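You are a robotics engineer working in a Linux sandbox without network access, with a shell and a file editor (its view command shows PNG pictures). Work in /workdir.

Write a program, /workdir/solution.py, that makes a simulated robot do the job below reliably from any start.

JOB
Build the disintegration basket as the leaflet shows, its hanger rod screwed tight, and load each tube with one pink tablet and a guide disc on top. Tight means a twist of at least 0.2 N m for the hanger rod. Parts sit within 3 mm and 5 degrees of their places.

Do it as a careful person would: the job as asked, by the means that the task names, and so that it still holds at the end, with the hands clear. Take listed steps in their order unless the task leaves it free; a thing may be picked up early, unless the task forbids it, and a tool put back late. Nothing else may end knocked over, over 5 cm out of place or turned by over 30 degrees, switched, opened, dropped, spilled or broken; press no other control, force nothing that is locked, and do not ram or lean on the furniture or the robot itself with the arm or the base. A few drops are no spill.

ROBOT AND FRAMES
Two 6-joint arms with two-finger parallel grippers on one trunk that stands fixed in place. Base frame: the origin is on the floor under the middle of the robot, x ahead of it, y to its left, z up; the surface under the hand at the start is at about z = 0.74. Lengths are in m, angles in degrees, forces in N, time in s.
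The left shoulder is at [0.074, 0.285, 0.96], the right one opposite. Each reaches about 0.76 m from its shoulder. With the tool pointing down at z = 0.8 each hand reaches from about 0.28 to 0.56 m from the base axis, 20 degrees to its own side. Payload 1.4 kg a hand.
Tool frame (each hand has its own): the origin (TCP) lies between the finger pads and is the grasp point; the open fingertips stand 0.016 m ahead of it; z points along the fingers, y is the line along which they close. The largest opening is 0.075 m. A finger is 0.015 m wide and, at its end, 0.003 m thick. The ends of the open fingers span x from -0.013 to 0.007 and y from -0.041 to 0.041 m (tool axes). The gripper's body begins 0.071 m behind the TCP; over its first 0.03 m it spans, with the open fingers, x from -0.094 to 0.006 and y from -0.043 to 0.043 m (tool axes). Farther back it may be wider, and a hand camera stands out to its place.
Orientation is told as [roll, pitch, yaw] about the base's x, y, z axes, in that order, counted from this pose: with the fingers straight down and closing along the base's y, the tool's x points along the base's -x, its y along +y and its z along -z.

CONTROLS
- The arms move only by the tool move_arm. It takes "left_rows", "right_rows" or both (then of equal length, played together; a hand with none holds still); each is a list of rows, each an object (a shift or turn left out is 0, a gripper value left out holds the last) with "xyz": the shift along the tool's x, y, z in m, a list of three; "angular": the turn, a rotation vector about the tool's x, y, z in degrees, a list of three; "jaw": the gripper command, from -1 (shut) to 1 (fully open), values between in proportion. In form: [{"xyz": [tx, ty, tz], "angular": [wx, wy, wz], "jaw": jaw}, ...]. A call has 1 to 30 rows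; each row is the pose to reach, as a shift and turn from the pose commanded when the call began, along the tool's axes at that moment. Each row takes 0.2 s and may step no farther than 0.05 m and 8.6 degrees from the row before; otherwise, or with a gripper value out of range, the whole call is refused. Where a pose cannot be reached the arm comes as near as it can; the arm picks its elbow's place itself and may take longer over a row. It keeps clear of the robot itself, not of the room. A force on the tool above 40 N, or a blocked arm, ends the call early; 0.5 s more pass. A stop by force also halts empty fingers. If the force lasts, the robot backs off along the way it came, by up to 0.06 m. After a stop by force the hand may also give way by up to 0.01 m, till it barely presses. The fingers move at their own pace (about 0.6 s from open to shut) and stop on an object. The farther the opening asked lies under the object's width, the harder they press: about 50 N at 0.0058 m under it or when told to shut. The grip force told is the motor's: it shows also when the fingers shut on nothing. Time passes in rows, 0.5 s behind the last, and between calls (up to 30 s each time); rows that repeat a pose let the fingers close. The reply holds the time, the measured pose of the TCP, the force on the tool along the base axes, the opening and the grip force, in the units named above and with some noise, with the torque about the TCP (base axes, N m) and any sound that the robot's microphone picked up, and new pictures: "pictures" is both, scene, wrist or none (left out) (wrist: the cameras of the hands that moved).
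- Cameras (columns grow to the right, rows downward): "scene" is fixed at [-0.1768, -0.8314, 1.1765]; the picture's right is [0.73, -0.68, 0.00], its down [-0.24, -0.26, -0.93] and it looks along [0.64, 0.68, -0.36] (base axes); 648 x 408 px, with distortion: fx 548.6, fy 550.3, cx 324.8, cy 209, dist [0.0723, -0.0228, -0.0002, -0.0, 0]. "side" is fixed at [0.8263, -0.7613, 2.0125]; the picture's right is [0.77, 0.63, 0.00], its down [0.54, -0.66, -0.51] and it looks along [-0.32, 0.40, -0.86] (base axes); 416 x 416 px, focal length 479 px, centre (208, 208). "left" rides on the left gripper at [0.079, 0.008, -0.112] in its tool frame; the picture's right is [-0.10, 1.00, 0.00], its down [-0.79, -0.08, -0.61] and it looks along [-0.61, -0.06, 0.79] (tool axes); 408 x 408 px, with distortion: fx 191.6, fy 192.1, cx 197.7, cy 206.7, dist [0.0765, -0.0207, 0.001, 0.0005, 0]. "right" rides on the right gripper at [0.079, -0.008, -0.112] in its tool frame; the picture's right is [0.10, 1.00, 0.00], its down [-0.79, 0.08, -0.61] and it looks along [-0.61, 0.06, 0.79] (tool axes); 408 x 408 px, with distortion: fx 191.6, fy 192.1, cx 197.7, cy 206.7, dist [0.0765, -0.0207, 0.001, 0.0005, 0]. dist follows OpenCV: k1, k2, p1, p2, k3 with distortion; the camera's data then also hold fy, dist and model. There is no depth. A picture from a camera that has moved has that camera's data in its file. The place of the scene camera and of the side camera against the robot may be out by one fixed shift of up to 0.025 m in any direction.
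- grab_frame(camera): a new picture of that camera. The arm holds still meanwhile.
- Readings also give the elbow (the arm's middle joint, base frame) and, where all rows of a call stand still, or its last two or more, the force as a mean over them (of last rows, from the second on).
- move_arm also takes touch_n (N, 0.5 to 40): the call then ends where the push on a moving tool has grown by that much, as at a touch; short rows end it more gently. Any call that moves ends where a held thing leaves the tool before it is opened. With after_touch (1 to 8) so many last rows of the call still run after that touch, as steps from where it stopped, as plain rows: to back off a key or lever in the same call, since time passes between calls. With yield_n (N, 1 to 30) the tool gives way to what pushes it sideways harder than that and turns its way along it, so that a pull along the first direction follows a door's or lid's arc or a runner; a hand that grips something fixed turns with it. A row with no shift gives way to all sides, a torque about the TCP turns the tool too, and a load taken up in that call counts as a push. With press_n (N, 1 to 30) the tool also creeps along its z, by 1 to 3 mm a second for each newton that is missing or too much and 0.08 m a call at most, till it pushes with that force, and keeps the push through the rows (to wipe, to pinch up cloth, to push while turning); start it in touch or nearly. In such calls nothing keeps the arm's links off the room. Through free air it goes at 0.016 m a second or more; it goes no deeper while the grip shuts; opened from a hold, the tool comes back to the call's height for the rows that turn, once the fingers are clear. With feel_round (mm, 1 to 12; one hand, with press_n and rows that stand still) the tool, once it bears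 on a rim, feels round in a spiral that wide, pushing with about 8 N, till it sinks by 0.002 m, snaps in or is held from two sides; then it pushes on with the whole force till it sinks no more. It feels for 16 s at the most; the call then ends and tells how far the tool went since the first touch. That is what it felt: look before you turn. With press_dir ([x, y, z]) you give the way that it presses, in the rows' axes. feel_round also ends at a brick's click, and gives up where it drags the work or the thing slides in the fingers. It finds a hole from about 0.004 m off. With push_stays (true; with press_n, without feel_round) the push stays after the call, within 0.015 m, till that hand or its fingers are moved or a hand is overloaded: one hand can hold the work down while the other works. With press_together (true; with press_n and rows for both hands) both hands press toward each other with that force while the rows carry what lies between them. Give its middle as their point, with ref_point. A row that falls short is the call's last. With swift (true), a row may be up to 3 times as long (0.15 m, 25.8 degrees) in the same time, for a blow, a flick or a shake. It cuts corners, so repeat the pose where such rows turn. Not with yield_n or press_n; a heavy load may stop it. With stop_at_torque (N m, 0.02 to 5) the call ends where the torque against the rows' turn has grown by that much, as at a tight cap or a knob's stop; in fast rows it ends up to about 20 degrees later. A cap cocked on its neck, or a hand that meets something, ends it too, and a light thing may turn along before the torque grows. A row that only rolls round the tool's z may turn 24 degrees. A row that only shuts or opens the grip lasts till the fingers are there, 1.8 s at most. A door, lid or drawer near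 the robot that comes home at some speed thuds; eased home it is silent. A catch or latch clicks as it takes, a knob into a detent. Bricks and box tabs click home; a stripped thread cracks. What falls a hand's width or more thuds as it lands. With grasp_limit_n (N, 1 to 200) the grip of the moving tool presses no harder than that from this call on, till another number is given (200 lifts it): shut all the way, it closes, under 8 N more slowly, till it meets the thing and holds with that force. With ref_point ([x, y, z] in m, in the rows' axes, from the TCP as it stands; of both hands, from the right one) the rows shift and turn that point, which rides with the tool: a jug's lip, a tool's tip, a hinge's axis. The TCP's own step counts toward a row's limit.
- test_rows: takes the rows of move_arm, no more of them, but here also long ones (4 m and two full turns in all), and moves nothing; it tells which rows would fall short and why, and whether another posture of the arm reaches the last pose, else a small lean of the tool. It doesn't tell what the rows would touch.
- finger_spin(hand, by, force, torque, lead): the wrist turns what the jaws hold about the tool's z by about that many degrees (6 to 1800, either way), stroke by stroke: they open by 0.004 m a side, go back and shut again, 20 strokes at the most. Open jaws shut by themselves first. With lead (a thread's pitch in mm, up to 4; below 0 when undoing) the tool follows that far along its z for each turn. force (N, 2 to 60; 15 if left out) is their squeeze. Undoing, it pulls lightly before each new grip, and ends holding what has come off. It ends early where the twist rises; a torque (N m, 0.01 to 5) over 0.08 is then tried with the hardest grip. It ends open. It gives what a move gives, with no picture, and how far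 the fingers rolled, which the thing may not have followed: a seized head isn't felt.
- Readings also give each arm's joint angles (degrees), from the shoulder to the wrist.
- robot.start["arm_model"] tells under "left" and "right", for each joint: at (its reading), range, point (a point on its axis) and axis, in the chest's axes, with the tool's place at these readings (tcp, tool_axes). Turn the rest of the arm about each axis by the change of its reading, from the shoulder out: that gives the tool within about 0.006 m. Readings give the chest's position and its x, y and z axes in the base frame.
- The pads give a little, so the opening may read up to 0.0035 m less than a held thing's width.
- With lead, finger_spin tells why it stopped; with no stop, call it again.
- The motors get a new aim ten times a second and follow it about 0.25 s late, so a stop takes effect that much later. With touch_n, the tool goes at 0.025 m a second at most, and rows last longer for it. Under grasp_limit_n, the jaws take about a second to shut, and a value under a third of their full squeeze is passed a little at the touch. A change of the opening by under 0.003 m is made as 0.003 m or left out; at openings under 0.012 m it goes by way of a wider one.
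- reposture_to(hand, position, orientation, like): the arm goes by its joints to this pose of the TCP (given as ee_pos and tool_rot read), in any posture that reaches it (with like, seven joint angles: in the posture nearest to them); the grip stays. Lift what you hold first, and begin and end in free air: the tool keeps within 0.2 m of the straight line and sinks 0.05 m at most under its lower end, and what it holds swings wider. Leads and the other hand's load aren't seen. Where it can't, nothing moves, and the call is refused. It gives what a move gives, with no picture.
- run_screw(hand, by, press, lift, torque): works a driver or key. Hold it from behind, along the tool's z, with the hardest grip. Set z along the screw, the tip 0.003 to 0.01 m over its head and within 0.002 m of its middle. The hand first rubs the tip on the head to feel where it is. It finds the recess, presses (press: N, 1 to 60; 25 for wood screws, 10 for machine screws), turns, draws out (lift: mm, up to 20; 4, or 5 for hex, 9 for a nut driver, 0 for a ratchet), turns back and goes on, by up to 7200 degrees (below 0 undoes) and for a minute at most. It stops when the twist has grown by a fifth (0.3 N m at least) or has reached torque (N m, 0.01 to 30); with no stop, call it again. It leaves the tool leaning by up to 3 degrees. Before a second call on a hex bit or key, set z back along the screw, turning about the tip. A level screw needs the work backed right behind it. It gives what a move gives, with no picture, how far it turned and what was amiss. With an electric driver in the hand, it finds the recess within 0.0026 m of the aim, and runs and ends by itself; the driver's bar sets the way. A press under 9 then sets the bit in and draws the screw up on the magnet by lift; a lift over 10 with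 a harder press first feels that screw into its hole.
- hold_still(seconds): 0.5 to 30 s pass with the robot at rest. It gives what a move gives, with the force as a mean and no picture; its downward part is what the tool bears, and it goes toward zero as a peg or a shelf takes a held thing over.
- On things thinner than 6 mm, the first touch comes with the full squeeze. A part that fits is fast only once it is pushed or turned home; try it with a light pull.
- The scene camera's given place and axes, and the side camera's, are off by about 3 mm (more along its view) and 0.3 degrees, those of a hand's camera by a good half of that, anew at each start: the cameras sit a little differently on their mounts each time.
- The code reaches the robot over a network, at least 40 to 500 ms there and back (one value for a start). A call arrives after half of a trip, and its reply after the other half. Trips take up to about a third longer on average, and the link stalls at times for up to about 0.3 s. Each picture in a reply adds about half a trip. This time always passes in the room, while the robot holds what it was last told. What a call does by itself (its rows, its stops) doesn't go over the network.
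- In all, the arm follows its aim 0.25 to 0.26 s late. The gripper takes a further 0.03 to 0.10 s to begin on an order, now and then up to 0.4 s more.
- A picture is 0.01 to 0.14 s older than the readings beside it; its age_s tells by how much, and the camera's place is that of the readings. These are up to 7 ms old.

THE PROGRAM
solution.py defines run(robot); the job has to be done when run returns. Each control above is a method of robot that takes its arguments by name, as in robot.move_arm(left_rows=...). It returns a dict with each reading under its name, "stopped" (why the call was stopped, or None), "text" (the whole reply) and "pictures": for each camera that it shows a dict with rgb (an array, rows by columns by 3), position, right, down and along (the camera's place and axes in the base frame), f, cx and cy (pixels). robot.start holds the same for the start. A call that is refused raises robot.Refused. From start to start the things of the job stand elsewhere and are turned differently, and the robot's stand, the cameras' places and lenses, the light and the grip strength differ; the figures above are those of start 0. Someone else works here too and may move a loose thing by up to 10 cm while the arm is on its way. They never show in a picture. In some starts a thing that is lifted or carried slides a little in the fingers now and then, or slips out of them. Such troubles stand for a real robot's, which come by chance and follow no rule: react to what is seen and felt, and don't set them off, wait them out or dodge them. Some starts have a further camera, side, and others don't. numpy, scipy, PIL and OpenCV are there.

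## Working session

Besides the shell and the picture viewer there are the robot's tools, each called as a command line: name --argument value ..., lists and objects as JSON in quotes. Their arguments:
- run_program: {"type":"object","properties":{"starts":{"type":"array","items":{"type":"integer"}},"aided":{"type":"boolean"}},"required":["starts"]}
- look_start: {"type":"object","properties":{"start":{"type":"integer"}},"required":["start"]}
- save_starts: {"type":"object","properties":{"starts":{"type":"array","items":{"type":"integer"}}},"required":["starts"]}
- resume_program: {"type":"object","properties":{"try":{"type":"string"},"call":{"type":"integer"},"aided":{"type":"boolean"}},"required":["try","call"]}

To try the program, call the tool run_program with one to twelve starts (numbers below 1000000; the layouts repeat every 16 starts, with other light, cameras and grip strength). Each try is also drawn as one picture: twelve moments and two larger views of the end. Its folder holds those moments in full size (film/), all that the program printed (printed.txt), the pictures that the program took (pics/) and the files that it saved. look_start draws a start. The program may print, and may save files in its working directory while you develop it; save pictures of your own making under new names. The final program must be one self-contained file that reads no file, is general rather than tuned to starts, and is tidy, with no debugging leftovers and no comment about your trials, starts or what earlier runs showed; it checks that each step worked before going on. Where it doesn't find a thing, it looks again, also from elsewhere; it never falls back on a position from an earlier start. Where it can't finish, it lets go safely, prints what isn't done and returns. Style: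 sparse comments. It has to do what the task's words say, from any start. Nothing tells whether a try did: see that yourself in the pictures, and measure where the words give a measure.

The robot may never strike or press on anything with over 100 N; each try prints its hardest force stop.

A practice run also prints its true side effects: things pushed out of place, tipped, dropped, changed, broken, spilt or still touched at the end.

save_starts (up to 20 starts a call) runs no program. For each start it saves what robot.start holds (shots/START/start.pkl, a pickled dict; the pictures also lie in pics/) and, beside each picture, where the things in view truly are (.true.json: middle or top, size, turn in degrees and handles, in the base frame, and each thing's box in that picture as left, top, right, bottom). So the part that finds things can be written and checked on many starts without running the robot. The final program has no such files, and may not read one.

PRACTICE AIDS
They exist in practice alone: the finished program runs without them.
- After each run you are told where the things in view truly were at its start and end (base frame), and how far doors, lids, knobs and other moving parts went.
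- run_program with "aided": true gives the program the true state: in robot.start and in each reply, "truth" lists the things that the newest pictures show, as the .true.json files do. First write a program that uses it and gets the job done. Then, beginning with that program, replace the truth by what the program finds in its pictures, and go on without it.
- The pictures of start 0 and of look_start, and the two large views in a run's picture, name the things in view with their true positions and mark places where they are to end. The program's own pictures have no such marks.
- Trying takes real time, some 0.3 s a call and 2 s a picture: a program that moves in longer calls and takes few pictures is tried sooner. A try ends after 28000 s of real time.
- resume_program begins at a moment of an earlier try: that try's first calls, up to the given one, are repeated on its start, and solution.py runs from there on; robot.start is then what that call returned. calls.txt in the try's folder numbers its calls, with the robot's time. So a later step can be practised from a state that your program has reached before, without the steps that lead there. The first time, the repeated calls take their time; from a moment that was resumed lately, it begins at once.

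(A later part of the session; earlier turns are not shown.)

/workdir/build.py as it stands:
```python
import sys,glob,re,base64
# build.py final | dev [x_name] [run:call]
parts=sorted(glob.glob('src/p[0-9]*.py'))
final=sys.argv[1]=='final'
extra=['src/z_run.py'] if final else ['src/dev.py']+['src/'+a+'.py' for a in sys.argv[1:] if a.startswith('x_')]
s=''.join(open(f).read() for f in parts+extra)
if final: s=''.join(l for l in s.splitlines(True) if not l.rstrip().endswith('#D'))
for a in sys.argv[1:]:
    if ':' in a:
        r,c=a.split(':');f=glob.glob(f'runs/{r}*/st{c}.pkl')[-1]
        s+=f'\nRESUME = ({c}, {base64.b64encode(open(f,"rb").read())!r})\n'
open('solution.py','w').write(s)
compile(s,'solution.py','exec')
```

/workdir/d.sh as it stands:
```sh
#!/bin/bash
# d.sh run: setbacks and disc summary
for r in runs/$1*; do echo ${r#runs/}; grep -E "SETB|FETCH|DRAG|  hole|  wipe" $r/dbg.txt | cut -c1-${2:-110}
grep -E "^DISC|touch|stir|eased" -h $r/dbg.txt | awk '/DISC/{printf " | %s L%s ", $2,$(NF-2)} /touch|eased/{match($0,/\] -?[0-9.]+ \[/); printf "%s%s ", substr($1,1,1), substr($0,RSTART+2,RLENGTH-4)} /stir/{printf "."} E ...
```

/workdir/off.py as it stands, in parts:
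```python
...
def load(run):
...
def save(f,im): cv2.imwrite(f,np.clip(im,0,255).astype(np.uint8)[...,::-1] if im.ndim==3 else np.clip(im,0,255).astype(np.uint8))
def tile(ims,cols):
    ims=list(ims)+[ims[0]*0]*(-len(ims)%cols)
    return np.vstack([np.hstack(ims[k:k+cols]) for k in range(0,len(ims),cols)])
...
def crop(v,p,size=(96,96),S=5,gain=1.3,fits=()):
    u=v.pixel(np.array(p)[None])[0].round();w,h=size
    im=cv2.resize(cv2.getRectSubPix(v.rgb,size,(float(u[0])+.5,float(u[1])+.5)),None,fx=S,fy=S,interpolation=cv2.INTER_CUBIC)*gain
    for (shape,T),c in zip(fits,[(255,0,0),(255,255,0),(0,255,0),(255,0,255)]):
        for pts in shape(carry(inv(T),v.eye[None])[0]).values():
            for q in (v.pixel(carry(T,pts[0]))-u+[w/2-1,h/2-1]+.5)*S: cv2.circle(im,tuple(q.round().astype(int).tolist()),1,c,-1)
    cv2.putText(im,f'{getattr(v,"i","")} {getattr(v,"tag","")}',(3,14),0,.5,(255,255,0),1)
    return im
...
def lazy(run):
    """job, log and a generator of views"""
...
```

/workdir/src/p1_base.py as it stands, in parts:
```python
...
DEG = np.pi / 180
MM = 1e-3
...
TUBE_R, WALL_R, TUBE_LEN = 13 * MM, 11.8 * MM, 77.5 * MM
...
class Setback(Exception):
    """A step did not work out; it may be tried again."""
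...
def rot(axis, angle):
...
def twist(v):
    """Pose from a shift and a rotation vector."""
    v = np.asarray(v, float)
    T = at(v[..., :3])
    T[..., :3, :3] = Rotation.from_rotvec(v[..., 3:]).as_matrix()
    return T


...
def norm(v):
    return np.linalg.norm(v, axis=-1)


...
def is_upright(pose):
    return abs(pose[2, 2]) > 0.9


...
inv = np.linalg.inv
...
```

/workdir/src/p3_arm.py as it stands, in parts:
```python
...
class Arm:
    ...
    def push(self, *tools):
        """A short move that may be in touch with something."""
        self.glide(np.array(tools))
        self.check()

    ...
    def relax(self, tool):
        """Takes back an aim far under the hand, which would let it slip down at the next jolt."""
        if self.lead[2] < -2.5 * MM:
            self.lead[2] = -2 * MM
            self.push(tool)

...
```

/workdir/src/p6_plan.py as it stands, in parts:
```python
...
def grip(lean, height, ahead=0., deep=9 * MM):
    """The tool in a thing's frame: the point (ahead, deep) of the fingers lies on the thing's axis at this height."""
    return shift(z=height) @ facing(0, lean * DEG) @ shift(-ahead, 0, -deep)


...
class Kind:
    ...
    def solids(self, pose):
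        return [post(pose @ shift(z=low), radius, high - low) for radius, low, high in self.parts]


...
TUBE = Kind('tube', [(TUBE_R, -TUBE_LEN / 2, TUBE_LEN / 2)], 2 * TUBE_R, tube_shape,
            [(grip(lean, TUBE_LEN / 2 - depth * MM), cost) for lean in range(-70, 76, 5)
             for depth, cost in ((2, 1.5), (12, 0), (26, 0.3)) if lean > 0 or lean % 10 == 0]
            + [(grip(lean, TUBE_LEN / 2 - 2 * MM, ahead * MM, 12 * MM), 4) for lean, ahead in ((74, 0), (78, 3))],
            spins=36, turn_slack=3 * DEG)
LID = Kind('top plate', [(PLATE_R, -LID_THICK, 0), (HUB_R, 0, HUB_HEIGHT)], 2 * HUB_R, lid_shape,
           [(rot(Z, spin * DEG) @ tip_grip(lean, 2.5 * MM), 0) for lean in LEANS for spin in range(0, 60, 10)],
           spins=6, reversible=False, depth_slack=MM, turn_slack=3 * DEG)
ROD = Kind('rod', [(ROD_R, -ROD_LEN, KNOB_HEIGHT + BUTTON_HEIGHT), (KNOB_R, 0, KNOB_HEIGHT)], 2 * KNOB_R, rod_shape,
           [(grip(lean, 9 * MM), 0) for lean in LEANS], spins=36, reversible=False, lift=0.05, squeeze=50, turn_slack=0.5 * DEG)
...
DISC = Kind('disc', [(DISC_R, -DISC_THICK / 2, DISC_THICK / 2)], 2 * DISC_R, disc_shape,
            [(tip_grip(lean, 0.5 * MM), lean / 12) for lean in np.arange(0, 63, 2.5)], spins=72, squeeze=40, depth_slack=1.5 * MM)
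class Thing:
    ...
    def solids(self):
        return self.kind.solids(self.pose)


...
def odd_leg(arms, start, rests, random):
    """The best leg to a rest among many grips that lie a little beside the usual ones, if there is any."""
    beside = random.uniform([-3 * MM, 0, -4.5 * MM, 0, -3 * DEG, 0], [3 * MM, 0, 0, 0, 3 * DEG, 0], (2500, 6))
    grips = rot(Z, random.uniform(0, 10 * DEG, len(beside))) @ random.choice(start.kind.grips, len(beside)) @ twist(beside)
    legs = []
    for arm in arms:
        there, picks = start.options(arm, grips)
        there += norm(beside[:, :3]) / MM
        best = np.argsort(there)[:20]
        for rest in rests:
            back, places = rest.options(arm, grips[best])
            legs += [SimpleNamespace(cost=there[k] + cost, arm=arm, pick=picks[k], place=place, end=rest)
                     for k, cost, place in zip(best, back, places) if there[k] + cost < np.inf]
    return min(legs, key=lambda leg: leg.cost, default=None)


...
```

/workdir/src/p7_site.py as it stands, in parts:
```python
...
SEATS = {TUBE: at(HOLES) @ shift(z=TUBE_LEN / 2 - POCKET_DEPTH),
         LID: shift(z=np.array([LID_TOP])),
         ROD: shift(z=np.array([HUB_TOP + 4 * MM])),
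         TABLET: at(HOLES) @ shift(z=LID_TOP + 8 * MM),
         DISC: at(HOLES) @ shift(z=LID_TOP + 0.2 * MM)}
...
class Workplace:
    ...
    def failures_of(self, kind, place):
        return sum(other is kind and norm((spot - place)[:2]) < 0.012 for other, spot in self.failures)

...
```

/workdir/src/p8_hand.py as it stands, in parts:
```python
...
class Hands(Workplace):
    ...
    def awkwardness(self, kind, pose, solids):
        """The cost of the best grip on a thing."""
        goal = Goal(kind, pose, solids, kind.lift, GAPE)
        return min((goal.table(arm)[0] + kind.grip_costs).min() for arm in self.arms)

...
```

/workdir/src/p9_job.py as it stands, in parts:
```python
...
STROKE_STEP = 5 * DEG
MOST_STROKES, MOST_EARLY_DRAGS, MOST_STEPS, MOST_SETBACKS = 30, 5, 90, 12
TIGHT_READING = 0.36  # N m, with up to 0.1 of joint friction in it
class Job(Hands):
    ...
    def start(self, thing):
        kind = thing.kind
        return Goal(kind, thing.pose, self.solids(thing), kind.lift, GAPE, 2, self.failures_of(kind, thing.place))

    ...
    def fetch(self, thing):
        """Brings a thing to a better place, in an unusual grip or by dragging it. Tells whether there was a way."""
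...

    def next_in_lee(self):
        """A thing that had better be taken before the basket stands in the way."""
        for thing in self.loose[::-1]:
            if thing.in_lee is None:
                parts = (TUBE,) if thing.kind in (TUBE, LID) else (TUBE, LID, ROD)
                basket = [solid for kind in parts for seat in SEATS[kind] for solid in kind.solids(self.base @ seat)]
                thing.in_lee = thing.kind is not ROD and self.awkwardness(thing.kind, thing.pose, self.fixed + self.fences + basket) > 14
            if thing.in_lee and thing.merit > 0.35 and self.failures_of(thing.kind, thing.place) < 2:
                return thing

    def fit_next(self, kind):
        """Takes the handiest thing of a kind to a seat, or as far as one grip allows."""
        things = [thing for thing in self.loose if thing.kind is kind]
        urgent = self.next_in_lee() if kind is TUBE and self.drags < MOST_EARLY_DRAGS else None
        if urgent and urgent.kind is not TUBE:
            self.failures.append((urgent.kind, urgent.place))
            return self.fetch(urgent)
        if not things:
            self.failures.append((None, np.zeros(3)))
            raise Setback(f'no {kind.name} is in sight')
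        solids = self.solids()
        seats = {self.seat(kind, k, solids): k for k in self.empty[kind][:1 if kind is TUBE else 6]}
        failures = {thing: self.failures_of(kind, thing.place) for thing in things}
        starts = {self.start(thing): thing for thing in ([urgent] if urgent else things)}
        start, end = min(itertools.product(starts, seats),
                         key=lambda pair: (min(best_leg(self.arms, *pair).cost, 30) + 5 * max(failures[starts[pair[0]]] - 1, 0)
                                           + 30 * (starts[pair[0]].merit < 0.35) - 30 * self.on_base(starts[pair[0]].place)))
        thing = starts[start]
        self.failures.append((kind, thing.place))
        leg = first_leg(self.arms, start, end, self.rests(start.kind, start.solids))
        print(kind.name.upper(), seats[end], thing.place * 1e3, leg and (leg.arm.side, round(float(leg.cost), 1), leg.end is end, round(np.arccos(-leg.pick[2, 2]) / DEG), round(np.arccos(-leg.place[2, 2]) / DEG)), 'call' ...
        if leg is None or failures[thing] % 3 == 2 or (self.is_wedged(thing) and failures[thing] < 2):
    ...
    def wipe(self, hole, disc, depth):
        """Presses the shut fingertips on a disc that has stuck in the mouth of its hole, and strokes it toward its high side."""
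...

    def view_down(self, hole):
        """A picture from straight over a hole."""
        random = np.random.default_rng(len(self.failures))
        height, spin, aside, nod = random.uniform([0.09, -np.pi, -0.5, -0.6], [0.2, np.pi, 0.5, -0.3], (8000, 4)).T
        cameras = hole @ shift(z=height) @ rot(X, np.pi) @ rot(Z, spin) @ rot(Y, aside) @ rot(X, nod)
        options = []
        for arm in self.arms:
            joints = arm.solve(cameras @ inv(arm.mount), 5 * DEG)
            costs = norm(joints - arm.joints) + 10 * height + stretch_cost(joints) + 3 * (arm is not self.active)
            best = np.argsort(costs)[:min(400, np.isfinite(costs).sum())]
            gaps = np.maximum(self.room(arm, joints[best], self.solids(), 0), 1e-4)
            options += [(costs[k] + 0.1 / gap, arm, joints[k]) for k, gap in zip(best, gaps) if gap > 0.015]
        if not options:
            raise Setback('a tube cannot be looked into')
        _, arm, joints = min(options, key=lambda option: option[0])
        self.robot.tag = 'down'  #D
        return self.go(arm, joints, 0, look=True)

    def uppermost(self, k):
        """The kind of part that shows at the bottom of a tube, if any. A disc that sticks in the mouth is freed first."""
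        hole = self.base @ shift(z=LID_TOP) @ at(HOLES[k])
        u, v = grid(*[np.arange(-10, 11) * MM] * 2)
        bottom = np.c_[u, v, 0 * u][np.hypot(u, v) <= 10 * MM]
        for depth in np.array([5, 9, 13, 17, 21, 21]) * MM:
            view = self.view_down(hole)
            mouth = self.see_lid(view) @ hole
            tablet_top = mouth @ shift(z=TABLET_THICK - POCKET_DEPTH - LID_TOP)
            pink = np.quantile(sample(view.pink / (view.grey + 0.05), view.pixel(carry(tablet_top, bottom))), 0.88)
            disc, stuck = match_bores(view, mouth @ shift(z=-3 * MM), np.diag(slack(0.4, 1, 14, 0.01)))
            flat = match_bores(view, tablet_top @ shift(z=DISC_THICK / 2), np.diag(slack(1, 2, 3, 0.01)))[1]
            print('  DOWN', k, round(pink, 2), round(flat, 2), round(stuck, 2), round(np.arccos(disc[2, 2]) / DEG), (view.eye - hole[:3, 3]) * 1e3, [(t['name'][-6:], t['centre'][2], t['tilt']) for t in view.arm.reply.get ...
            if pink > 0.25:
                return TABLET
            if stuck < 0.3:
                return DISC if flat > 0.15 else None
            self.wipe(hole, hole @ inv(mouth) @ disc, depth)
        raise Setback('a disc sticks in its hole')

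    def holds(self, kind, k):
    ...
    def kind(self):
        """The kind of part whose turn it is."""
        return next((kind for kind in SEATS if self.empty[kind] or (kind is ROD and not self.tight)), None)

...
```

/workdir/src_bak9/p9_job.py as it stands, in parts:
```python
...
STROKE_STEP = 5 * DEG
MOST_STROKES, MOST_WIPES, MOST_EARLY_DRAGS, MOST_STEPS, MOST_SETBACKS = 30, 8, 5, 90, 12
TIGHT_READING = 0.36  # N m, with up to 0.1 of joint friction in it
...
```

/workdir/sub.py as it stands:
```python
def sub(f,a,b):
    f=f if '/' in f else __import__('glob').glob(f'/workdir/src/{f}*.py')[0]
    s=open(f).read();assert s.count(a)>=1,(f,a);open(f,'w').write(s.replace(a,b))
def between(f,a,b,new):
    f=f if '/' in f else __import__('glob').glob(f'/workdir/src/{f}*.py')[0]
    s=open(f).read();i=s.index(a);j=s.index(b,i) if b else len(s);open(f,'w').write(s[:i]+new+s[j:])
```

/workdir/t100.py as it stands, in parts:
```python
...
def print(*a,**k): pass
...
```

```bash
cd /workdir && cp -r src src_bak12 && cat > e.py <<'EOF'
from sub import *
sub('p3','''            self.lead[2] = -2 * MM
            self.push(tool)''','''            self.lead *= -2 * MM / self.lead[2]
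            self.push(tool)''')
sub('p6','''            + [(grip(lean, TUBE_LEN / 2 - 2 * MM, ahead * MM, 12 * MM), 4) for lean, ahead in ((74, 0), (78, 3))],''',
'''            + [(grip(lean, TUBE_LEN / 2, 0, deep * MM), 3 * deep - 22) for lean in (76, 79) for deep in range(9, 15)],''')
sub('p6','''    beside = random.uniform([-3 * MM, 0, -4.5 * MM, 0, -3 * DEG, 0], [3 * MM, 0, 0, 0, 3 * DEG, 0], (2500, 6))
''','''    short = 0 if start.kind is TUBE and is_upright(start.pose) else 4.5 * MM  # a short grip would topple a tube
    beside = random.uniform([-3 * MM, 0, -short, 0, -3 * DEG, 0], [3 * MM, 0, 0, 0, 3 * DEG, 0], (2500, 6))
''')
sub('p6','''    grips = rot(Z, random.uniform(0, 10 * DEG, len(beside))) @ random.choice(start.kind.grips, len(beside)) @ twist(beside)
''','''    usual = random.choice(len(start.kind.grips), len(beside))
    grips = rot(Z, random.uniform(0, 10 * DEG, len(beside))) @ start.kind.grips[usual] @ twist(beside)
''')
sub('p6','''        there += norm(beside[:, :3]) / MM
''','''        there += start.kind.grip_costs[usual] + norm(beside[:, :3]) / MM
''')
between('p9','    def next_in_lee(self):','        if not things:','''    def in_lee(self):
        """The things that had better be taken before the basket stands in the way."""
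        for thing in self.loose[::-1]:
            if thing.in_lee is None:
                parts = (TUBE,) if thing.kind in (TUBE, LID) else (TUBE, LID, ROD)
                basket = [solid for kind in parts for seat in SEATS[kind] for solid in kind.solids(self.base @ seat)]
                thing.in_lee = thing.kind is not ROD and self.awkwardness(thing.kind, thing.pose, self.fixed + self.fences + basket) > 14
        return [thing for thing in self.loose[::-1] if thing.in_lee and thing.merit > 0.35 and self.failures_of(thing.kind, thing.place) < 2]

    def is_hemmed_in(self, thing):
        """Whether a thing gets much easier to take once other loose things are gone."""
        now, alone = (self.awkwardness(thing.kind, thing.pose, solids) for solids in (self.solids(thing), self.fixed + self.fences))
        return now > alone + 3

    def fit_next(self, kind):
        """Takes the handiest thing of a kind to a seat, or as far as one grip allows."""
        things = [thing for thing in self.loose if thing.kind is kind]
        for thing in self.in_lee() if kind is TUBE and self.drags < MOST_EARLY_DRAGS else []:
            if thing.kind is not TUBE:
                self.failures.append((thing.kind, thing.place))
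                if self.fetch(thing):
                    return
                self.failures.pop()
            elif not self.is_hemmed_in(thing):
                things = [thing]
                break
''')
sub('p9','for thing in ([urgent] if urgent else things)}','for thing in things}')
sub('p9','''    def view_down(self, hole):
        """A picture from straight over a hole."""''','''    def view_down(self, hole, change=0):
        """A picture from straight over a hole, in a posture that differs from the present one by about so much."""''')
sub('p9','costs = norm(joints - arm.joints) + 10 * height','costs = abs(norm(joints - arm.joints) - change) + 10 * height')
sub('p9','''        for depth in np.array([5, 9, 13, 17, 21, 21]) * MM:
            view = self.view_down(hole)
''','''        wipes, unclear = 0, 0
        while unclear < 2:
            view = self.view_down(hole, unclear * 90 * DEG)
''')
sub('p9','''            if stuck < 0.3:
                return DISC if flat > 0.15 else None
            self.wipe(hole, hole @ inv(mouth) @ disc, depth)
        raise Setback('a disc sticks in its hole')
''','''            if flat > 0.15 and stuck < 0.3:
                return DISC
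            if stuck < 0.15:
                unclear += 1
            elif wipes < MOST_WIPES:
                self.wipe(hole, hole @ inv(mouth) @ disc, min(5 + 4 * wipes, 21) * MM)
                wipes += 1
            else:
                raise Setback('a disc sticks in its hole')
''')
sub('p9','MOST_STROKES, MOST_EARLY_DRAGS, MOST_STEPS, MOST_SETBACKS = 30, 5, 90, 12','MOST_STROKES, MOST_WIPES, MOST_EARLY_DRAGS, MOST_STEPS, MOST_SETBACKS = 30, 8, 5, 90, 12')
EOF
python3 e.py && python3 build.py dev && grep -n -A40 "^DISC" runs/050_start134/dbg.txt | grep -E "DISC|DOWN|wipe|SETB|eased" | cut -c1-170
```

```text
738:DISC 2 [ 490.94 -281.5   758.97] ('right', 6.7, True, 30, 30) call 642
771-  eased [ 0.06 -0.47 -3.17] 0.5 [(473, 25, 842, 1)]
775-  DOWN 2 0.04 0.02 0.6 18 [-0.74 -0.64 93.93] [('tablet', 0.763, 0), ('e disc', 0.839, 14)]
788:DISC 1 [503.71 -97.99 758.77] ('left', 7.1, True, 30, 30) call 682
822-  eased [ 0.72  0.04 -6.14] -0.6 [(474, 55, 840, 1)]
826-  DOWN 1 0.03 0.27 0.07 43 [  1.15   0.06 157.01] [('tablet', 0.763, 0), ('e disc', 0.771, 0)]
828:DISC 3 [ 487.84 -327.5   758.86] ('right', 7.8, True, 30, 30) call 715
866-  eased [ 0.51  0.75 -4.06] 1.4 []
883:DISC 0 [ 500.47 -143.57  758.89] ('left', 9.6, True, 35, 35) call 756
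943:DISC 5 [ 494.81 -235.29  758.91] ('right', 10.3, True, 30, 30) call 805
983-  eased [-1.39 -0.3  -1.84] 2.5 [(528, 56, 845, 2)]
1123:DISC 4 [ 497.33 -189.86  758.99] ('right', 11.3, True, 30, 30) call 953
1161-  eased [-0.5   0.56 -4.92] 0.7 [(527, 24, 841, 7)]
```

```bash
cd /workdir && sed -n 943,1123p runs/050_start134/dbg.txt | grep -v -E "glide|  go " | cut -c1-170; grep -h -E "DOWN|  wipe|^DISC" runs/040_start63/dbg.txt | tail -32 | cut -c1-150
```

```text
DISC 5 [ 494.81 -235.29  758.91] ('right', 10.3, True, 30, 30) call 805
  sight disc 1.0 28 [-0.42 -0.83 -0.57] -0.4
  sight disc 0.89 25 [-0.32  0.17 -0.37] -0.0
  tips 5.583447544524413 [0.24 0.36 0.35]
  width 0.0192 35.6
  top plate 0.71 146 [ 0.7  -0.16 -1.03] [-0.09  0.15 -0.15]
  top plate 0.73 140 [ 0.64 -0.1  -0.41] [-0.13  0.16 -0.31]
  touch [1.25 0.97 0.33] 4.8 [(530, 58, 846, 1)]
  stir [-0.83 -0.65  1.36] 5.8 [(527, 57, 848, 1)] [-2.3, -2.4, -1.5]
  stir [-0.33  0.6   2.64] 7.1 [(528, 58, 849, 2)] [-6.2, -4.5, 0.4]
  stir [-1.15  0.05 -0.06] 4.4 [(527, 57, 846, 2)] [-3.1, -2.2, -1.0]
  stir [-1.42 -0.12 -1.65] 2.8 [(527, 57, 845, 2)] [-1.9, -2.5, 0.1]
  stir [-1.47 -0.83 -3.15] 1.2 [(528, 56, 844, 3)] [2.9, 1.6, 1.7]
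  stir [-1.63 -0.54 -3.96] 0.5 [(527, 56, 842, 3)] [5.1, 4.3, 2.7]
  eased [-1.39 -0.3  -1.84] 2.5 [(528, 56, 845, 2)]
  top plate 0.48 48 [ 0.06 -0.02 -0.  ] [ 0.18 -0.05 -0.08]
  DOWN 5 -0.01 0.01 0.75 19 [  0.25   0.33 114.29] [('tablet', 0.763, 0), ('e disc', 0.839, 22)]
  top plate 0.74 148 [ 0.63 -0.04 -0.96] [-0.12  0.11 -0.19]
  wipe [ 4.45  5.21 -2.15] [ 0.42  0.91 -0.  ] [-3.4, -3.6, 0.9]
  top plate 0.44 55 [ 0.18 -0.27 -1.44] [-0.01 -0.08 -0.35]
  DOWN 5 0.03 0.01 0.66 33 [ -2.8    0.33 132.48] [('tablet', 0.763, 0), ('e disc', 0.839, 33)]
  top plate 0.73 147 [ 0.41  0.04 -0.81] [-0.07  0.13 -0.24]
  wipe [-0.27 -0.03  2.11] [-0.75 -0.66 -0.  ] [3.1, 2.7, 1.4]
  top plate 0.51 63 [ 0.04 -0.28 -1.04] [-0.04 -0.07  0.31]
  DOWN 5 0.04 0.02 0.71 35 [ -0.87   0.79 125.98] [('tablet', 0.763, 0), ('e disc', 0.839, 36)]
  top plate 0.76 152 [ 0.   -0.19 -0.87] [-0.09  0.12 -0.25]
  wipe [1.32 1.35 2.8 ] [-0.77 -0.64 -0.  ] [4.5, 3.6, 1.0]
  top plate 0.46 56 [-0.07 -0.42 -0.85] [ 0.   -0.09  0.07]
  DOWN 5 0.04 0.01 0.72 31 [ -1.57   0.79 126.67] [('tablet', 0.763, 0), ('e disc', 0.839, 33)]
  top plate 0.76 152 [ 0.09 -0.16 -0.88] [-0.01  0.11 -0.2 ]
  wipe [0.72 1.89 3.24] [-0.82 -0.57 -0.  ] [6.6, 5.5, 2.9]
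  top plate 0.52 64 [-0.05 -0.17 -1.39] [-0.01 -0.03  0.33]
  DOWN 5 0.04 0.02 0.72 32 [ -1.69   0.73 131.41] [('tablet', 0.763, 0), ('e disc', 0.839, 34)]
  top plate 0.75 151 [ 0.11  0.05 -0.9 ] [-0.09  0.13 -0.32]
  wipe [2.88 2.35 1.65] [-0.85 -0.53 -0.  ] [2.8, 3.8, 2.6]
  top plate 0.48 60 [-0.05 -0.44 -1.48] [-0.03 -0.08  0.12]
  DOWN 5 0.04 0.02 0.74 32 [ -1.79   0.65 132.49] [('tablet', 0.763, 0), ('e disc', 0.838, 34)]
  top plate 0.77 154 [-0.21 -0.1  -1.22] [-0.08  0.17 -0.29]
  wipe [1.31 2.82 1.94] [-0.83 -0.56 -0.  ] [5.0, 2.8, 2.2]
SETBACK a disc sticks in its hole call 895
DUMP 895
disc [(0.9, 497, -190, 758)]
disc [(0.97, 497, -190, 758)]
  strays [(array([505.,  12., 846.]), 11, np.float32(0.03)), (array([482.,  60., 847.]), 11, np.float32(0.03)), (array([498.,  -6., 847.]), 21, np.float32(0.03)), (array(
  top plate 0.53 115 [ 0.14  0.18 -0.61] [0.06 0.01 1.46]
  DOWN 4 0.48 0.01 0.35 29 [ -1.59   0.61 161.3 ] [('tablet', 0.763, 0)]
  top plate 0.52 86 [ 0.15 -0.43 -1.93] [ 0.01  0.04 -0.57]
  DOWN 5 0.03 0.01 0.43 39 [ -1.23   0.61 161.27] [('tablet', 0.763, 0), ('e disc', 0.837, 41)]
  top plate 0.78 156 [ 0.41 -0.3  -0.93] [-0.03  0.1  -0.26]
  wipe [-0.39 -0.72  3.54] [-0.84 -0.55 -0.  ] [4.2, 4.0, 0.0]
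  top plate 0.5 62 [ 0.06 -0.57 -1.64] [ 0.05  0.06 -0.42]
  DOWN 5 0.04 0.01 0.63 39 [ -2.     0.23 132.59] [('tablet', 0.763, 0), ('e disc', 0.836, 40)]
  top plate 0.76 153 [ 0.15  0.01 -1.19] [-0.04  0.14 -0.14]
  wipe [-0.45  0.89  2.42] [-0.85 -0.52 -0.  ] [1.8, 2.0, 1.2]
  top plate 0.5 63 [ 0.13 -0.46 -1.01] [ 0.07  0.08 -0.47]
  DOWN 5 0.04 0.15 0.03 32 [ -1.28  -0.54 126.06] [('tablet', 0.763, 0), ('e disc', 0.775, 39)]
DUMP 953
DISC 4 [ 497.33 -189.86  758.99] ('right', 11.3, True, 30, 30) call 953
DISC 2 [ 385.48 -182.17  758.9 ] ('right', 8.5, True, 32, 32) call 766
  DOWN 0.04 0.01 [  0.04   0.94 162.23] [('tablet', 0.763), ('e disc', 0.839)]
  wipe [-6.55  5.92 -1.07] [-0.94  0.35 -0.  ]
  DOWN 0.06 0.01 [-1.13 -0.03 93.34] [('tablet', 0.763), ('e disc', 0.838)]
  wipe [-5.19 -4.18  0.08] [-0.38 -0.93 -0.  ]
  DOWN 0.05 0.01 [-0.34  0.19 97.15] [('tablet', 0.763), ('e disc', 0.838)]
  wipe [-4.54 -2.86 -0.8 ] [-0.44 -0.9  -0.  ]
  DOWN 0.05 0.02 [-0.71  0.56 93.26] [('tablet', 0.763), ('e disc', 0.838)]
  wipe [-0.36 -1.51 -2.6 ] [-0.39 -0.92 -0.  ]
  DOWN 0.04 0.01 [-1.8   0.67 93.67] [('tablet', 0.763), ('e disc', 0.838)]
  wipe [-2.38 -2.15 -2.25] [-0.43 -0.9  -0.  ]
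  DOWN 0.03 0.01 [ 1.08 -1.11 97.25] [('tablet', 0.763), ('e disc', 0.838)]
  wipe [-7.74 -1.48 -0.54] [-1.    0.07 -0.  ]
  DOWN 0.04 0.01 [-1.52  0.18 94.55] [('tablet', 0.763), ('e disc', 0.838)]
  wipe [-1.28 -1.09 -2.3 ] [-0.52 -0.86 -0.  ]
  DOWN 0.04 0.01 [-0.7   1.06 93.53] [('tablet', 0.763), ('e disc', 0.837)]
  wipe [-1.95 -1.11 -1.88] [-0.54 -0.84 -0.  ]
  DOWN 0.44 0.23 [ -0.25  -0.22 124.4 ] []
  DOWN 0.43 0.03 [-1.5   0.65 99.09] [('tablet', 0.763)]
  DOWN 0.04 0.01 [-1.68  1.91 98.27] [('tablet', 0.763), ('e disc', 0.837)]
  wipe [-7.78 -4.08 -7.31] [-0.87 -0.49 -0.  ]
  DOWN 0.03 0.61 [-0.31  0.17 94.76] [('tablet', 0.763), ('e disc', 0.771)]
  DOWN 0.48 0.03 [  0.25   0.52 153.21] [('tablet', 0.763)]
  DOWN 0.45 0.02 [ -1.57  -0.14 173.48] [('tablet', 0.763)]
DISC 1 [ 403.59 -139.94  758.92] ('left', 11.9, True, 43, 43) call 926
  DOWN 0.02 0.26 [  1.57  -0.01 162.69] [('tablet', 0.763), ('e disc', 0.771)]
DISC 4 [421.32 -97.01 758.88] ('right', 12.1, True, 32, 32) call 959
  DOWN 0.05 0.69 [ 0.36 -0.19 99.89] [('tablet', 0.763), ('e disc', 0.771)]
DISC 0 [ 350.87 -267.19  758.76] ('left', 17.4, True, 48, 48) call 1027
  DOWN 0.01 0.54 [ -0.07   0.54 124.24] [('e disc', 0.771)]
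DISC 5 [ 333.23 -309.77  758.82] ('right', 22.4, True, 53, 52) call 1065
  DOWN 0.04 0.29 [ -0.9   -0.45 157.48] [('tablet', 0.763)]
```

run_program --starts '[127,135]' --aided true

```text
start 127: the program ran to its end; ended at 2865 s after 1302 calls; force stops 0; side effects: none; picture: runs/052_start127/film.png
truly, at the start (base frame, m): basket tube middle [0.64, 0.039, 0.779], turned 164.0 degrees; pink test tablet middle [0.452, -0.039, 0.743], turned 4.0 degrees; guide disc middle [0.414, -0.096, 0.759], turned -112.0 degrees; basket tube middle [0.675, 0.292, 0.779], turned 69.0 degrees; pink test tablet middle [0.282, -0.083, 0.743], turned 73.0 degrees; guide disc middle [0.397, -0.138, 0.759], turned -112.0 degrees; basket tube middle [0.728, -0.148, 0.779], turned 127.0 degrees; pink test tablet middle [0.567, -0.164, 0.743], turned -163.0 degrees; guide disc middle [0.379, -0.181, 0.759], turned -112.0 degrees; basket tube middle [0.815, 0.278, 0.779], turned 57.0 degrees; pink test tablet middle [0.353, 0.005, 0.743], turned -47.0 degrees; guide disc middle [0.362, -0.224, 0.759], turned -112.0 degrees; basket tube middle [0.57, 0.107, 0.779], turned 54.0 degrees; pink test tablet middle [0.322, -0.108, 0.749], turned -7.0 degrees; guide disc middle [0.345, -0.266, 0.759], turned -112.0 degrees; basket tube middle [0.586, 0.219, 0.779], turned -37.0 degrees
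truly, at the end (base frame, m): basket tube middle [0.564, -0.035, 0.799], turned 128.0 degrees; guide disc middle [0.624, -0.051, 0.771], turned -24.0 degrees; basket tube middle [0.572, -0.065, 0.799], turned 45.0 degrees; pink test tablet middle [0.587, -0.012, 0.763], turned 28.0 degrees; guide disc middle [0.565, -0.035, 0.771], turned -148.0 degrees; basket tube middle [0.586, -0.013, 0.799], turned 140.0 degrees; pink test tablet middle [0.567, -0.034, 0.763], turned -178.0 degrees; guide disc middle [0.586, -0.013, 0.771], turned -118.0 degrees; basket tube middle [0.602, -0.073, 0.799], turned 53.0 degrees; guide disc middle [0.572, -0.065, 0.771], turned -71.0 degrees; basket tube middle [0.623, -0.051, 0.799], turned 38.0 degrees; pink test tablet middle [0.626, -0.052, 0.763], turned 28.0 degrees; guide disc middle [0.617, -0.022, 0.771], turned -92.0 degrees; basket tube middle [0.617, -0.021, 0.799], turned -74.0 degrees; pink test tablet middle [0.621, -0.02, 0.763], turned -119.0 degrees; guide disc middle [0.602, -0.073, 0.771], turned -59.0 degrees
undone []

start 135: the program ran to its end; ended at 1917 s after 902 calls; force stops 0; side effects: none; picture: runs/052_start135/film.png
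truly, at the start (base frame, m): basket tube middle [0.382, 0.165, 0.779], turned -8.0 degrees; pink test tablet middle [0.372, 0.054, 0.743], turned -127.0 degrees; guide disc middle [0.44, -0.005, 0.759], turned -90.0 degrees; basket tube middle [0.587, 0.359, 0.787], turned -6.0 degrees; pink test tablet middle [0.575, 0.016, 0.743], turned -107.0 degrees; guide disc middle [0.44, -0.051, 0.759], turned -90.0 degrees; basket tube middle [0.394, 0.424, 0.779], turned -63.0 degrees; pink test tablet middle [0.299, -0.045, 0.743], turned 2.0 degrees; guide disc middle [0.44, -0.097, 0.759], turned -90.0 degrees; basket tube middle [0.421, 0.571, 0.779], turned -144.0 degrees; pink test tablet middle [0.334, -0.277, 0.743], turned 118.0 degrees; guide disc middle [0.44, -0.143, 0.759], turned -90.0 degrees; basket tube middle [0.615, 0.119, 0.779], turned 140.0 degrees; pink test tablet middle [0.621, -0.196, 0.743], turned 103.0 degrees; guide disc middle [0.44, -0.189, 0.759], turned -90.0 degrees; basket tube middle [0.31, 0.06, 0.779], turned 175.0 degrees
truly, at the end (base frame, m): basket tube middle [0.528, 0.124, 0.799], turned -69.0 degrees; guide disc middle [0.473, 0.155, 0.771], turned -81.0 degrees; basket tube middle [0.501, 0.109, 0.799], turned -7.0 degrees; pink test tablet middle [0.472, 0.155, 0.763], turned -82.0 degrees; guide disc middle [0.502, 0.171, 0.771], turned -155.0 degrees; basket tube middle [0.528, 0.155, 0.799], turned -104.0 degrees; pink test tablet middle [0.528, 0.156, 0.763], turned 59.0 degrees; guide disc middle [0.528, 0.124, 0.771], turned -77.0 degrees; basket tube middle [0.473, 0.124, 0.799], turned 109.0 degrees; pink test tablet middle [0.503, 0.17, 0.763], turned 166.0 degrees; guide disc middle [0.528, 0.155, 0.771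], turned -9.0 degrees; basket tube middle [0.501, 0.171, 0.799], turned 180.0 degrees; pink test tablet middle [0.475, 0.125, 0.763], turned 123.0 degrees; guide disc middle [0.501, 0.109, 0.771], turned -24.0 degrees; basket tube middle [0.474, 0.155, 0.799], turned -155.0 degrees; pink test tablet middle [0.5, 0.11, 0.763], turned 71.0 degrees
undone []
```

```bash
cd /workdir; ./d.sh 052; python3 - <<'EOF'
import pickle
d=pickle.load(open('runs/050_start134/log.pkl','rb'));last=None
for i,(n,kw,r) in enumerate(d['log']):
    t=[(t['centre'],t['tilt']) for t in r.get('truth',[]) if 'disc' in t['name'] and abs(t['centre'][0]-.527)<.012 and abs(t['centre'][1]-.056)<.012]
    if t and t!=last and i>830: print(i,kw.get('tag'),t)
    if t: last=t
EOF
```

```text
052_start127
SETBACK the tube is not where it was call 187
SETBACK the tube is not in its place call 312
SETBACK the tube is not where it was call 408
SETBACK the top plate is not where it was call 501
  wipe [4.04 5.43 1.37] [-0.47  0.88 -0.  ] [-0.1, -1.1, 0.9]
  wipe [-7.86 -1.41 -2.46] [-0.99  0.1  -0.  ] [4.1, 1.6, 0.9]
  wipe [1.74 0.31 0.59] [ 0.69  0.72 -0.  ] [-5.2, -2.2, 2.6]
  wipe [-0.53  1.54  0.32] [ 0.49  0.87 -0.  ] [-4.7, -3.3, 4.3]
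  wipe [0.45 1.4  0.1 ] [ 0.47  0.88 -0.  ] [-10.3, -6.0, 4.0]
  wipe [ -0.62   1.45 -15.99] [ 0.51  0.86 -0.  ] [-3.6, -3.3, 1.5]
SETBACK the disc was missed call 1056
SETBACK the disc is not where it was call 1131
 | 3 L30) t4.6 ...e0.0  | 2 L32) t4.2 ....e-0.2  | 1 L43)  | 1 L43) t5.5 ......t6.4 ...e-0.1  | 4 L32)  | 4 L32) t6.8 .....e1.4  | 0 L48) t6.3 ......t6.8 ......e-0.5  | 5 L52) t6.4 ...e0.9 
052_start135
 | 1 L30) t2.7 ..e-0.6  | 2 L32) t0.8 ..e-0.0  | 0 L30) t2.5 ..e-0.5  | 4 L25) t2.4 ..e-0.1  | 3 L38) t4.5 ....e-0.0  | 5 L30) t2.6 ..e0.5 
831 low [([0.527, 0.057, 0.848], 1)]
832 low [([0.528, 0.058, 0.849], 2)]
833 low [([0.527, 0.057, 0.846], 2)]
834 low [([0.527, 0.057, 0.845], 2)]
835 low [([0.528, 0.056, 0.844], 3)]
836 low [([0.527, 0.056, 0.842], 3)]
837 low [([0.528, 0.056, 0.845], 2)]
838 low [([0.527, 0.055, 0.839], 22)]
849 wipe [([0.527, 0.055, 0.839], 33)]
858 wipe [([0.525, 0.054, 0.841], 35)]
859 wipe [([0.527, 0.055, 0.839], 36)]
867 wipe [([0.525, 0.054, 0.84], 32)]
868 wipe [([0.527, 0.055, 0.839], 33)]
876 wipe [([0.525, 0.054, 0.84], 33)]
877 wipe [([0.527, 0.055, 0.839], 34)]
885 wipe [([0.526, 0.054, 0.839], 33)]
886 wipe [([0.527, 0.055, 0.838], 34)]
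894 wipe [([0.525, 0.055, 0.838], 39)]
895 wipe [([0.527, 0.055, 0.837], 41)]
941 wipe [([0.525, 0.053, 0.838], 39)]
942 wipe [([0.527, 0.055, 0.836], 40)]
950 wipe [([0.526, 0.054, 0.777], 39)]
951 wipe [([0.527, 0.054, 0.775], 39)]
976 low [([0.527, 0.054, 0.775], 38)]
982 low [([0.527, 0.054, 0.775], 34)]
983 low [([0.528, 0.054, 0.771], 0)]
985 low [([0.527, 0.056, 0.771], 0)]
```

```bash
cd /workdir && f=runs/052_start127/dbg.txt; grep -n -v -E "glide|  go " $f | awk -F: '{print}' | grep -B9 -A4 -E "SETBACK" | grep -v -E "rim |^[0-9]*-(rod|tablet|disc) " | cut -c1-150 | head -120
```

```text
203:  load [31.   0.4] [-0.17 -0.25 -0.12] [ 0.3  -0.03 -0.36]
204:  lower plate 0.94 177 [-0.15 -0.15 -0.21] [ 0.09 -0.13  0.08]
218:  enter [0. 0. 0.] [-0.5   0.11 -6.85]
219:  load [31.   0.4] [ 0.75 -0.44 -0.16] [-0.35 -1.81  0.27]
220:  sunk 7.0
222:  tube 0.75 18 [ 0.55 -0.02 -0.28] [-0.  0. -0.]
223:DUMP 185
224:TUBE 2 [826.78 274.81 778.95] ('left', 29.8, True, 79, 79) call 185
226:  sight tube 0.21 12 [-0.1   2.   -0.45] 0.2
227:SETBACK the tube is not where it was call 187
228:DUMP 187
--
363:  lower plate 0.77 121 [ 0.39 -1.04 -1.84] [ 0.13  0.11 -0.01]
371:  slid 21 32 [-1.03  3.12 -3.74] [0.03 4.58 0.47]
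373:  SLID? [23, 34]
374:  load [32.   0.4] [-1.03  3.12 -3.74] [0.03 4.58 0.47]
375:  lower plate 0.71 108 [ 0.58 -0.63 -1.83] [0.19 0.12 0.09]
384:  enter [-0.  0.  0.] [-0.42 -0.17 -5.53]
385:  load [29.    0.36] [ 1.12 -1.07  0.67] [-0.07 -1.89  0.58]
386:  sunk 4.8
388:  tube 0.0 0 [0. 0. 0.] [ 0.  0. -0.]
389:SETBACK the tube is not in its place call 312
390:DUMP 312
--
503:  load [22.    0.31] [ 0.26  0.01 -0.17] [ 0.08 -0.39 -0.13]
504:  lower plate 0.71 93 [-0.54 -0.02 -0.  ] [ 0.06 -0.07  0.05]
510:  enter [0. 0. 0.] [ 0.28 -0.3  -5.58]
511:  load [17.    0.24] [-0.49  0.22  0.24] [-0.25  0.56  0.41]
512:  sunk 5.3
514:  tube 0.62 15 [-0.7   0.42 -0.37] [-0. -0. -0.]
515:DUMP 407
516:TUBE 4 [501.42   6.88 752.93] ('right', 5.8, False, 29, 60) call 407
518:  sight tube 0.24 24 [-0.15  0.28  0.16] -0.2
519:SETBACK the tube is not where it was call 408
520:DUMP 408
--
636:top plate [(0.87, 467, 62, 749)]
637:rod [(0.76, 525, -287, 760), (0.28, 785, -377, 760), (0.27, 295, -258, 760), (0.25, 388, -89, 760), (0.2, 697, -327, 760)]
638:tablet [(0.96, 574, -166, 744), (0.95, 321, -180, 758), (0.91, 290, -84, 744), (0.89, 329, -109, 750), (0.89, 460, -40, 744), (0.67, 361, 4, 744)]
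639:disc [(0.99, 385, -182, 759), (0.96, 333, -309, 759), (0.96, 368, -224, 759), (0.96, 350, -267, 759), (0.95, 403, -139, 759), (0.93, 421, -97, 759
640:DUMP 498
641:TOP PLATE 0 [467.45  61.64 749.12] ('right', 4.5, True, 35, 35) call 498
644:  sight top plate 0.04 7 [4.75 1.12 2.16] -0.0
645:SETBACK the top plate is not where it was call 501
646:DUMP 501
--
1251:  eased [-0.3   0.11 -5.69] -0.2 [(564, -34, 840, 1)]
1254:  top plate 0.52 108 [ 0.24 -0.14 -0.66] [-0.1  -0.03 -0.31]
1255:  DOWN 2 0.02 0.16 0.03 31 [ -1.26   1.07 166.59] [('e disc', 0.771, 0), ('tablet', 0.763, 0)]
1256:DUMP 1033
1257:DISC 1 [420.94 -96.6  758.98] ('left', 12.0, True, 43, 43) call 1033
1260:  sight disc 1.0 28 [-0.45 -0.41  0.04] 0.1
1264:  sight disc 0.93 26 [-0.36  0.1  -0.69] -0.0
1276:  tips 5.658568000333676 [ 0.98 -0.45  0.42]
1277:  width 0.0 4.9
1279:SETBACK the disc was missed call 1056
1280:DUMP 1056
1297:disc [(0.99, 386, -182, 759), (0.99, 453, -132, 745), (0.98, 334, -310, 760), (0.96, 352, -267, 759)]
1298:DUMP 1073
1299:DISC 1 [ 386.32 -181.94  758.77] ('left', 12.0, True, 43, 43) call 1073
--
1359:  stir [ 0.12  0.45 -1.59] 4.1 [(587, -12, 844, 2)] [-0.5, -0.3, 1.0]
1361:  stir [-1.23  1.2  -5.6 ] 0.1 [(586, -12, 840, 2)] [2.8, -1.5, 0.2]
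1363:  eased [-0.28  0.84 -5.84] -0.1 [(587, -12, 840, 2)]
1366:  top plate 0.67 145 [ 0.56  0.07 -0.22] [-0.16 -0.17 -0.27]
1367:  DOWN 1 0.02 0.22 0.04 29 [  2.03   1.46 180.97] [('tablet', 0.763, 0), ('e disc', 0.771, 0)]
1368:DUMP 1124
1369:DISC 4 [ 351.6  -266.96  758.88] ('right', 12.4, True, 33, 32) call 1124
1372:  sight disc 1.0 28 [ 0.02 -0.41  0.11] 0.2
1376:  sight disc 0.29 8 [-0.87  2.46 -0.54] 0.1
1377:SETBACK the disc is not where it was call 1131
1378:DUMP 1131
1395:disc [(0.95, 453, -132, 745), (0.86, 334, -310, 760), (0.9, 351, -267, 759)]
1396:DUMP 1147
1397:DISC 4 [ 334.29 -309.58  758.78] ('right', 12.6, True, 33, 32) call 1147
```

```bash
cd /workdir && f=runs/052_start127/dbg.txt; sed -n 255,390p $f | grep -v -E "  go .*980" | cut -c1-150 | grep -v -E "^(rod|tablet|disc|top plate) |  rim " | grep -v "glide" | head -60; sed -n 1257,1279p $f | cut -c1-150; cat > t116.py <<'EOF'
from off import *
job,gen,d=lazy('052_start127')
last=None
for i,(n,kw,r) in enumerate(d['log']):
    t=[(t['centre'],t['tilt']) for t in r.get('truth',[]) if 'tube' in t['name'] and (t['tilt']>2 or t['centre'][2]>.781 and abs(t['centre'][2]-.799)>.001)]
    if 200<i<330 and t and t!=last and n!='grab_frame' and kw.get('pictures'): print(i,kw.get('tag'),t)
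    if 305<i<314: print(i,n,kw.get('tag'),t,r.get('right_width'),r.get('left_width'))
    if t: last=t
ims=[]
for v in gen(1036,1060):
    p=np.array([.421,-.0966,.759])
    if v.i<1056: ims.append(crop(v,p,(90,90),4,1.2))
for v in gen(1125,1131):
    ims.append(crop(v,np.array([.3516,-.267,.759]),(90,90),4,1.2))
save('v/a.png',tile(ims,4))
EOF
python3 t116.py
```

```text
DUMP 204
TUBE 2 [825.45 275.13 778.78] ('left', 29.3, True, 79, 79) call 204
  go right 1 11 -35 [ 237. -399. 1000.] [-30.  -5. 106.  80.   0.   0.]
  go left 6 32 -13 [814. 275. 855.] [ -2.  84.  30. -14.  -2.  -1.]
  sight tube 0.34 20 [0.41 1.   1.27] 3.4
  sight tube 0.34 32 [ 0.45  0.29 -2.48] 1.9
  tips 67.37940354926425 [ 0.16  0.14 -2.46]
  width 0.0233 25.4
  go left 14 34 0 [567. -26. 928.] [-22.  43.  94. -32.  42.   9.]
  slid 25 38 [ 0.18 -0.11 -3.57] [ 0.02 -0.34 -0.36]
  SLID? [32, 40]
  load [38.    0.48] [ 0.18 -0.11 -3.57] [ 0.02 -0.34 -0.36]
  lower plate 0.0 0 [0. 0. 0.] [ 0.  0. -0.]
  slid 36 37 [ 0.25  0.38 -0.08] [-0.06  0.36  0.04]
  load [36.    0.46] [ 0.19  0.36 -0.06] [-0.06  0.36  0.15]
  lower plate 0.73 106 [ 0.14 -1.1  -1.88] [0.1  0.14 0.03]
  slid 40 41 [-0.56  0.1  -0.09] [ 0.14 -0.05 -0.52]
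  load [40.    0.51] [-0.44 -0.08  0.02] [ 0.11  0.15 -0.5 ]
  lower plate 0.71 116 [ 0.46 -0.72 -1.76] [0.22 0.12 0.13]
  slid 38 39 [-0.03  0.38 -0.15] [-0.05 -0.   -0.05]
  load [38.    0.48] [-0.08  0.23 -0.1 ] [-0.    0.31  0.  ]
  lower plate 0.67 102 [-0.06 -1.31 -1.82] [ 0.18  0.12 -0.07]
  slid 34 35 [-0.17 -0.14  0.03] [ 0.05 -0.09 -0.28]
  load [34.    0.43] [-0.14 -0.1   0.03] [ 0.04 -0.05 -0.21]
  lower plate 0.52 81 [-0.22 -0.14 -1.72] [-0.    0.24  0.03]
  enter [0. 0. 0.] [ 2.48 -0.33 -3.02]
  load [25.    0.32] [-0.05 -0.23  0.05] [ 0.04 -0.24 -0.31]
  sunk 3.0
  slid 21 26 [ 0.92 -2.61 -1.87] [ 0.01 -4.13 -0.27]
  load [21.    0.27] [-0.21  0.55  0.11] [0.02 0.86 0.  ]
  lower plate 0.7 108 [ 0.35 -1.09 -2.06] [ 0.15  0.12 -0.03]
  slid 25 34 [-2.18  1.9  -3.44] [ 0.15  3.65 -1.37]
  load [25.    0.32] [-0.79  0.94  0.9 ] [ 0.06  1.71 -0.3 ]
  lower plate 0.72 116 [-0.09 -1.62 -1.71] [0.17 0.12 0.01]
  slid 18 36 [ 2.76 -4.83 -2.17] [-0.29 -8.25  0.45]
  SLID? [28, 27]
  load [18.    0.23] [ 1.   -2.31 -0.7 ] [-0.12 -3.69 -0.04]
  lower plate 0.27 42 [ 0.22  0.87 -0.45] [ 0.32  0.03 -0.02]
  slid 21 23 [-0.    1.36 -2.89] [-0.12  1.81  0.82]
  load [21.    0.27] [-0.01  0.72  0.03] [-0.01  0.97  0.29]
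  lower plate 0.77 121 [ 0.39 -1.04 -1.84] [ 0.13  0.11 -0.01]
  slid 21 32 [-1.03  3.12 -3.74] [0.03 4.58 0.47]
  SLID? [23, 34]
  load [32.   0.4] [-1.03  3.12 -3.74] [0.03 4.58 0.47]
  lower plate 0.71 108 [ 0.58 -0.63 -1.83] [0.19 0.12 0.09]
  enter [-0.  0.  0.] [-0.42 -0.17 -5.53]
  load [29.    0.36] [ 1.12 -1.07  0.67] [-0.07 -1.89  0.58]
  sunk 4.8
  tube 0.0 0 [0. 0. 0.] [ 0.  0. -0.]
SETBACK the tube is not in its place call 312
DUMP 312
DISC 1 [420.94 -96.6  758.98] ('left', 12.0, True, 43, 43) call 1033
  go right 1 22 -26 [ 237. -399. 1000.] [-30.  -5. 106.  80.   0.   0.]
  go left 9 30 -16 [417. -93. 810.] [-48.  41.  97.  -0.  -1.  -2.]
  sight disc 1.0 28 [-0.45 -0.41  0.04] 0.1
   glide [ 0.14 -0.54 -0.57 -0.43  0.26  0.14] lead [-5.57 -1.17 -5.78  0.   -0.   -0.  ] 0.0 [-0.5, 1.2, 0.7] 
   glide [-1.13 -0.76 -0.77 -0.44  0.27  0.24] lead [-5.68 -0.76 -5.35  0.   -0.   -0.  ] 0.0 [0.9, -0.4, 0.0] 
   glide [-0.78 -1.33  1.68 -0.43  0.27  0.11] lead [-3.28  1.22 -4.77  0.   -0.   -0.  ] 0.23 [-0.2, -0.5, 1.4] 
  sight disc 0.93 26 [-0.36  0.1  -0.69] -0.0
   glide [-0.64 -0.72 -0.41 -0.45  0.11  0.14] lead [-2.34  2.54 -6.03  0.   -0.   -0.  ] 0.27 [-0.7, 1.2, 0.4] 
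   glide [-0.54 -0.7  -0.15 -0.37  0.18  0.1 ] lead [-1.69  3.24 -5.73  0.   -0.   -0.  ] 0.3 [0.0, 0.1, 0.8] 
   glide [-0.13 -0.37  0.15 -0.44  0.11  0.1 ] lead [-1.29  3.77 -5.61  0.   -0.   -0.  ] 0.3 [-0.7, 0.5, 1.0] 
   glide [-0.31 -0.15 -0.79 -0.37  0.18  0.1 ] lead [-1.19  4.05 -5.73  0.   -0.   -0.  ] 0.3 [-1.4, -0.2, 0.8] 
   glide [ 0.28  0.44  2.28 -0.45 -0.02  0.17] lead [-0.96  4.16 -5.13  0.   -0.   -0.  ] 0.3 [-0.6, 0.2, 0.2] 
   glide [-0.19  0.79 -1.28 -0.31  0.13  0.09] lead [-2.71  2.42 -6.85  0.    0.   -0.  ] 0.18 [-0.1, 0.7, 0.5] 
   glide [-0.13  0.83 -1.28 -0.31  0.13  0.14] lead [-2.57  1.82 -5.89  0.    0.   -0.  ] 0.13 [-1.4, 0.8, 1.3] 
   glide [-0.3   0.87 -0.82 -0.11  0.34  0.12] lead [-3.12  0.6  -4.93  0.    0.   -0.  ] 0.05 [-0.2, 1.5, 0.1] 
   glide [ 0.77 -0.02  1.24 -0.32  0.13  0.24] lead [-2.9  -0.05 -4.32  0.    0.   -0.  ] 0.03 [-1.2, 0.8, 1.5] 
   glide [ 1.   -0.39  0.34 -0.38  0.06  0.17] lead [-3.65 -0.19 -5.24  0.    0.   -0.  ] 0.0 [0.3, 1.9, -0.1] 
   glide [ 0.98 -0.45  0.42 -0.31  0.13  0.15] lead [-1.6   0.04 -2.    0.    0.   -0.  ] 0.12 [-0.6, 1.4, 0.6] 
  tips 5.658568000333676 [ 0.98 -0.45  0.42]
  width 0.0 4.9
   glide [-2.69  2.23 -7.86  0.44  0.37  0.1 ] lead [-1.6   0.04 -2.    0.    0.   -0.  ] 0.0 [-0.4, 0.5, -1.5] 
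SETBACK the disc was missed call 1056
221 gate [([0.566, -0.037, 0.889], 0)]
306 move_arm low [([0.573, -0.068, 0.8], 4), ([0.567, -0.043, 0.806], 5)] 0.0 0.0222
307 move_arm low [([0.573, -0.068, 0.8], 5), ([0.567, -0.043, 0.806], 5)] 0.0 0.0222
308 move_arm low [([0.573, -0.068, 0.8], 4), ([0.567, -0.043, 0.806], 5)] 0.0 0.0222
309 grab_frame rim [([0.573, -0.068, 0.8], 4), ([0.567, -0.043, 0.806], 5)] None None
310 move_arm rim [([0.493, 0.009, 0.753], 90)] 0.0 0.0322
311 move_arm rim [([0.493, 0.009, 0.753], 90)] 0.0 0.0322
312 grab_frame out [([0.493, 0.009, 0.753], 90)] None None
313 move_arm out [([0.493, 0.009, 0.753], 90)] 0.0 0.0322
```

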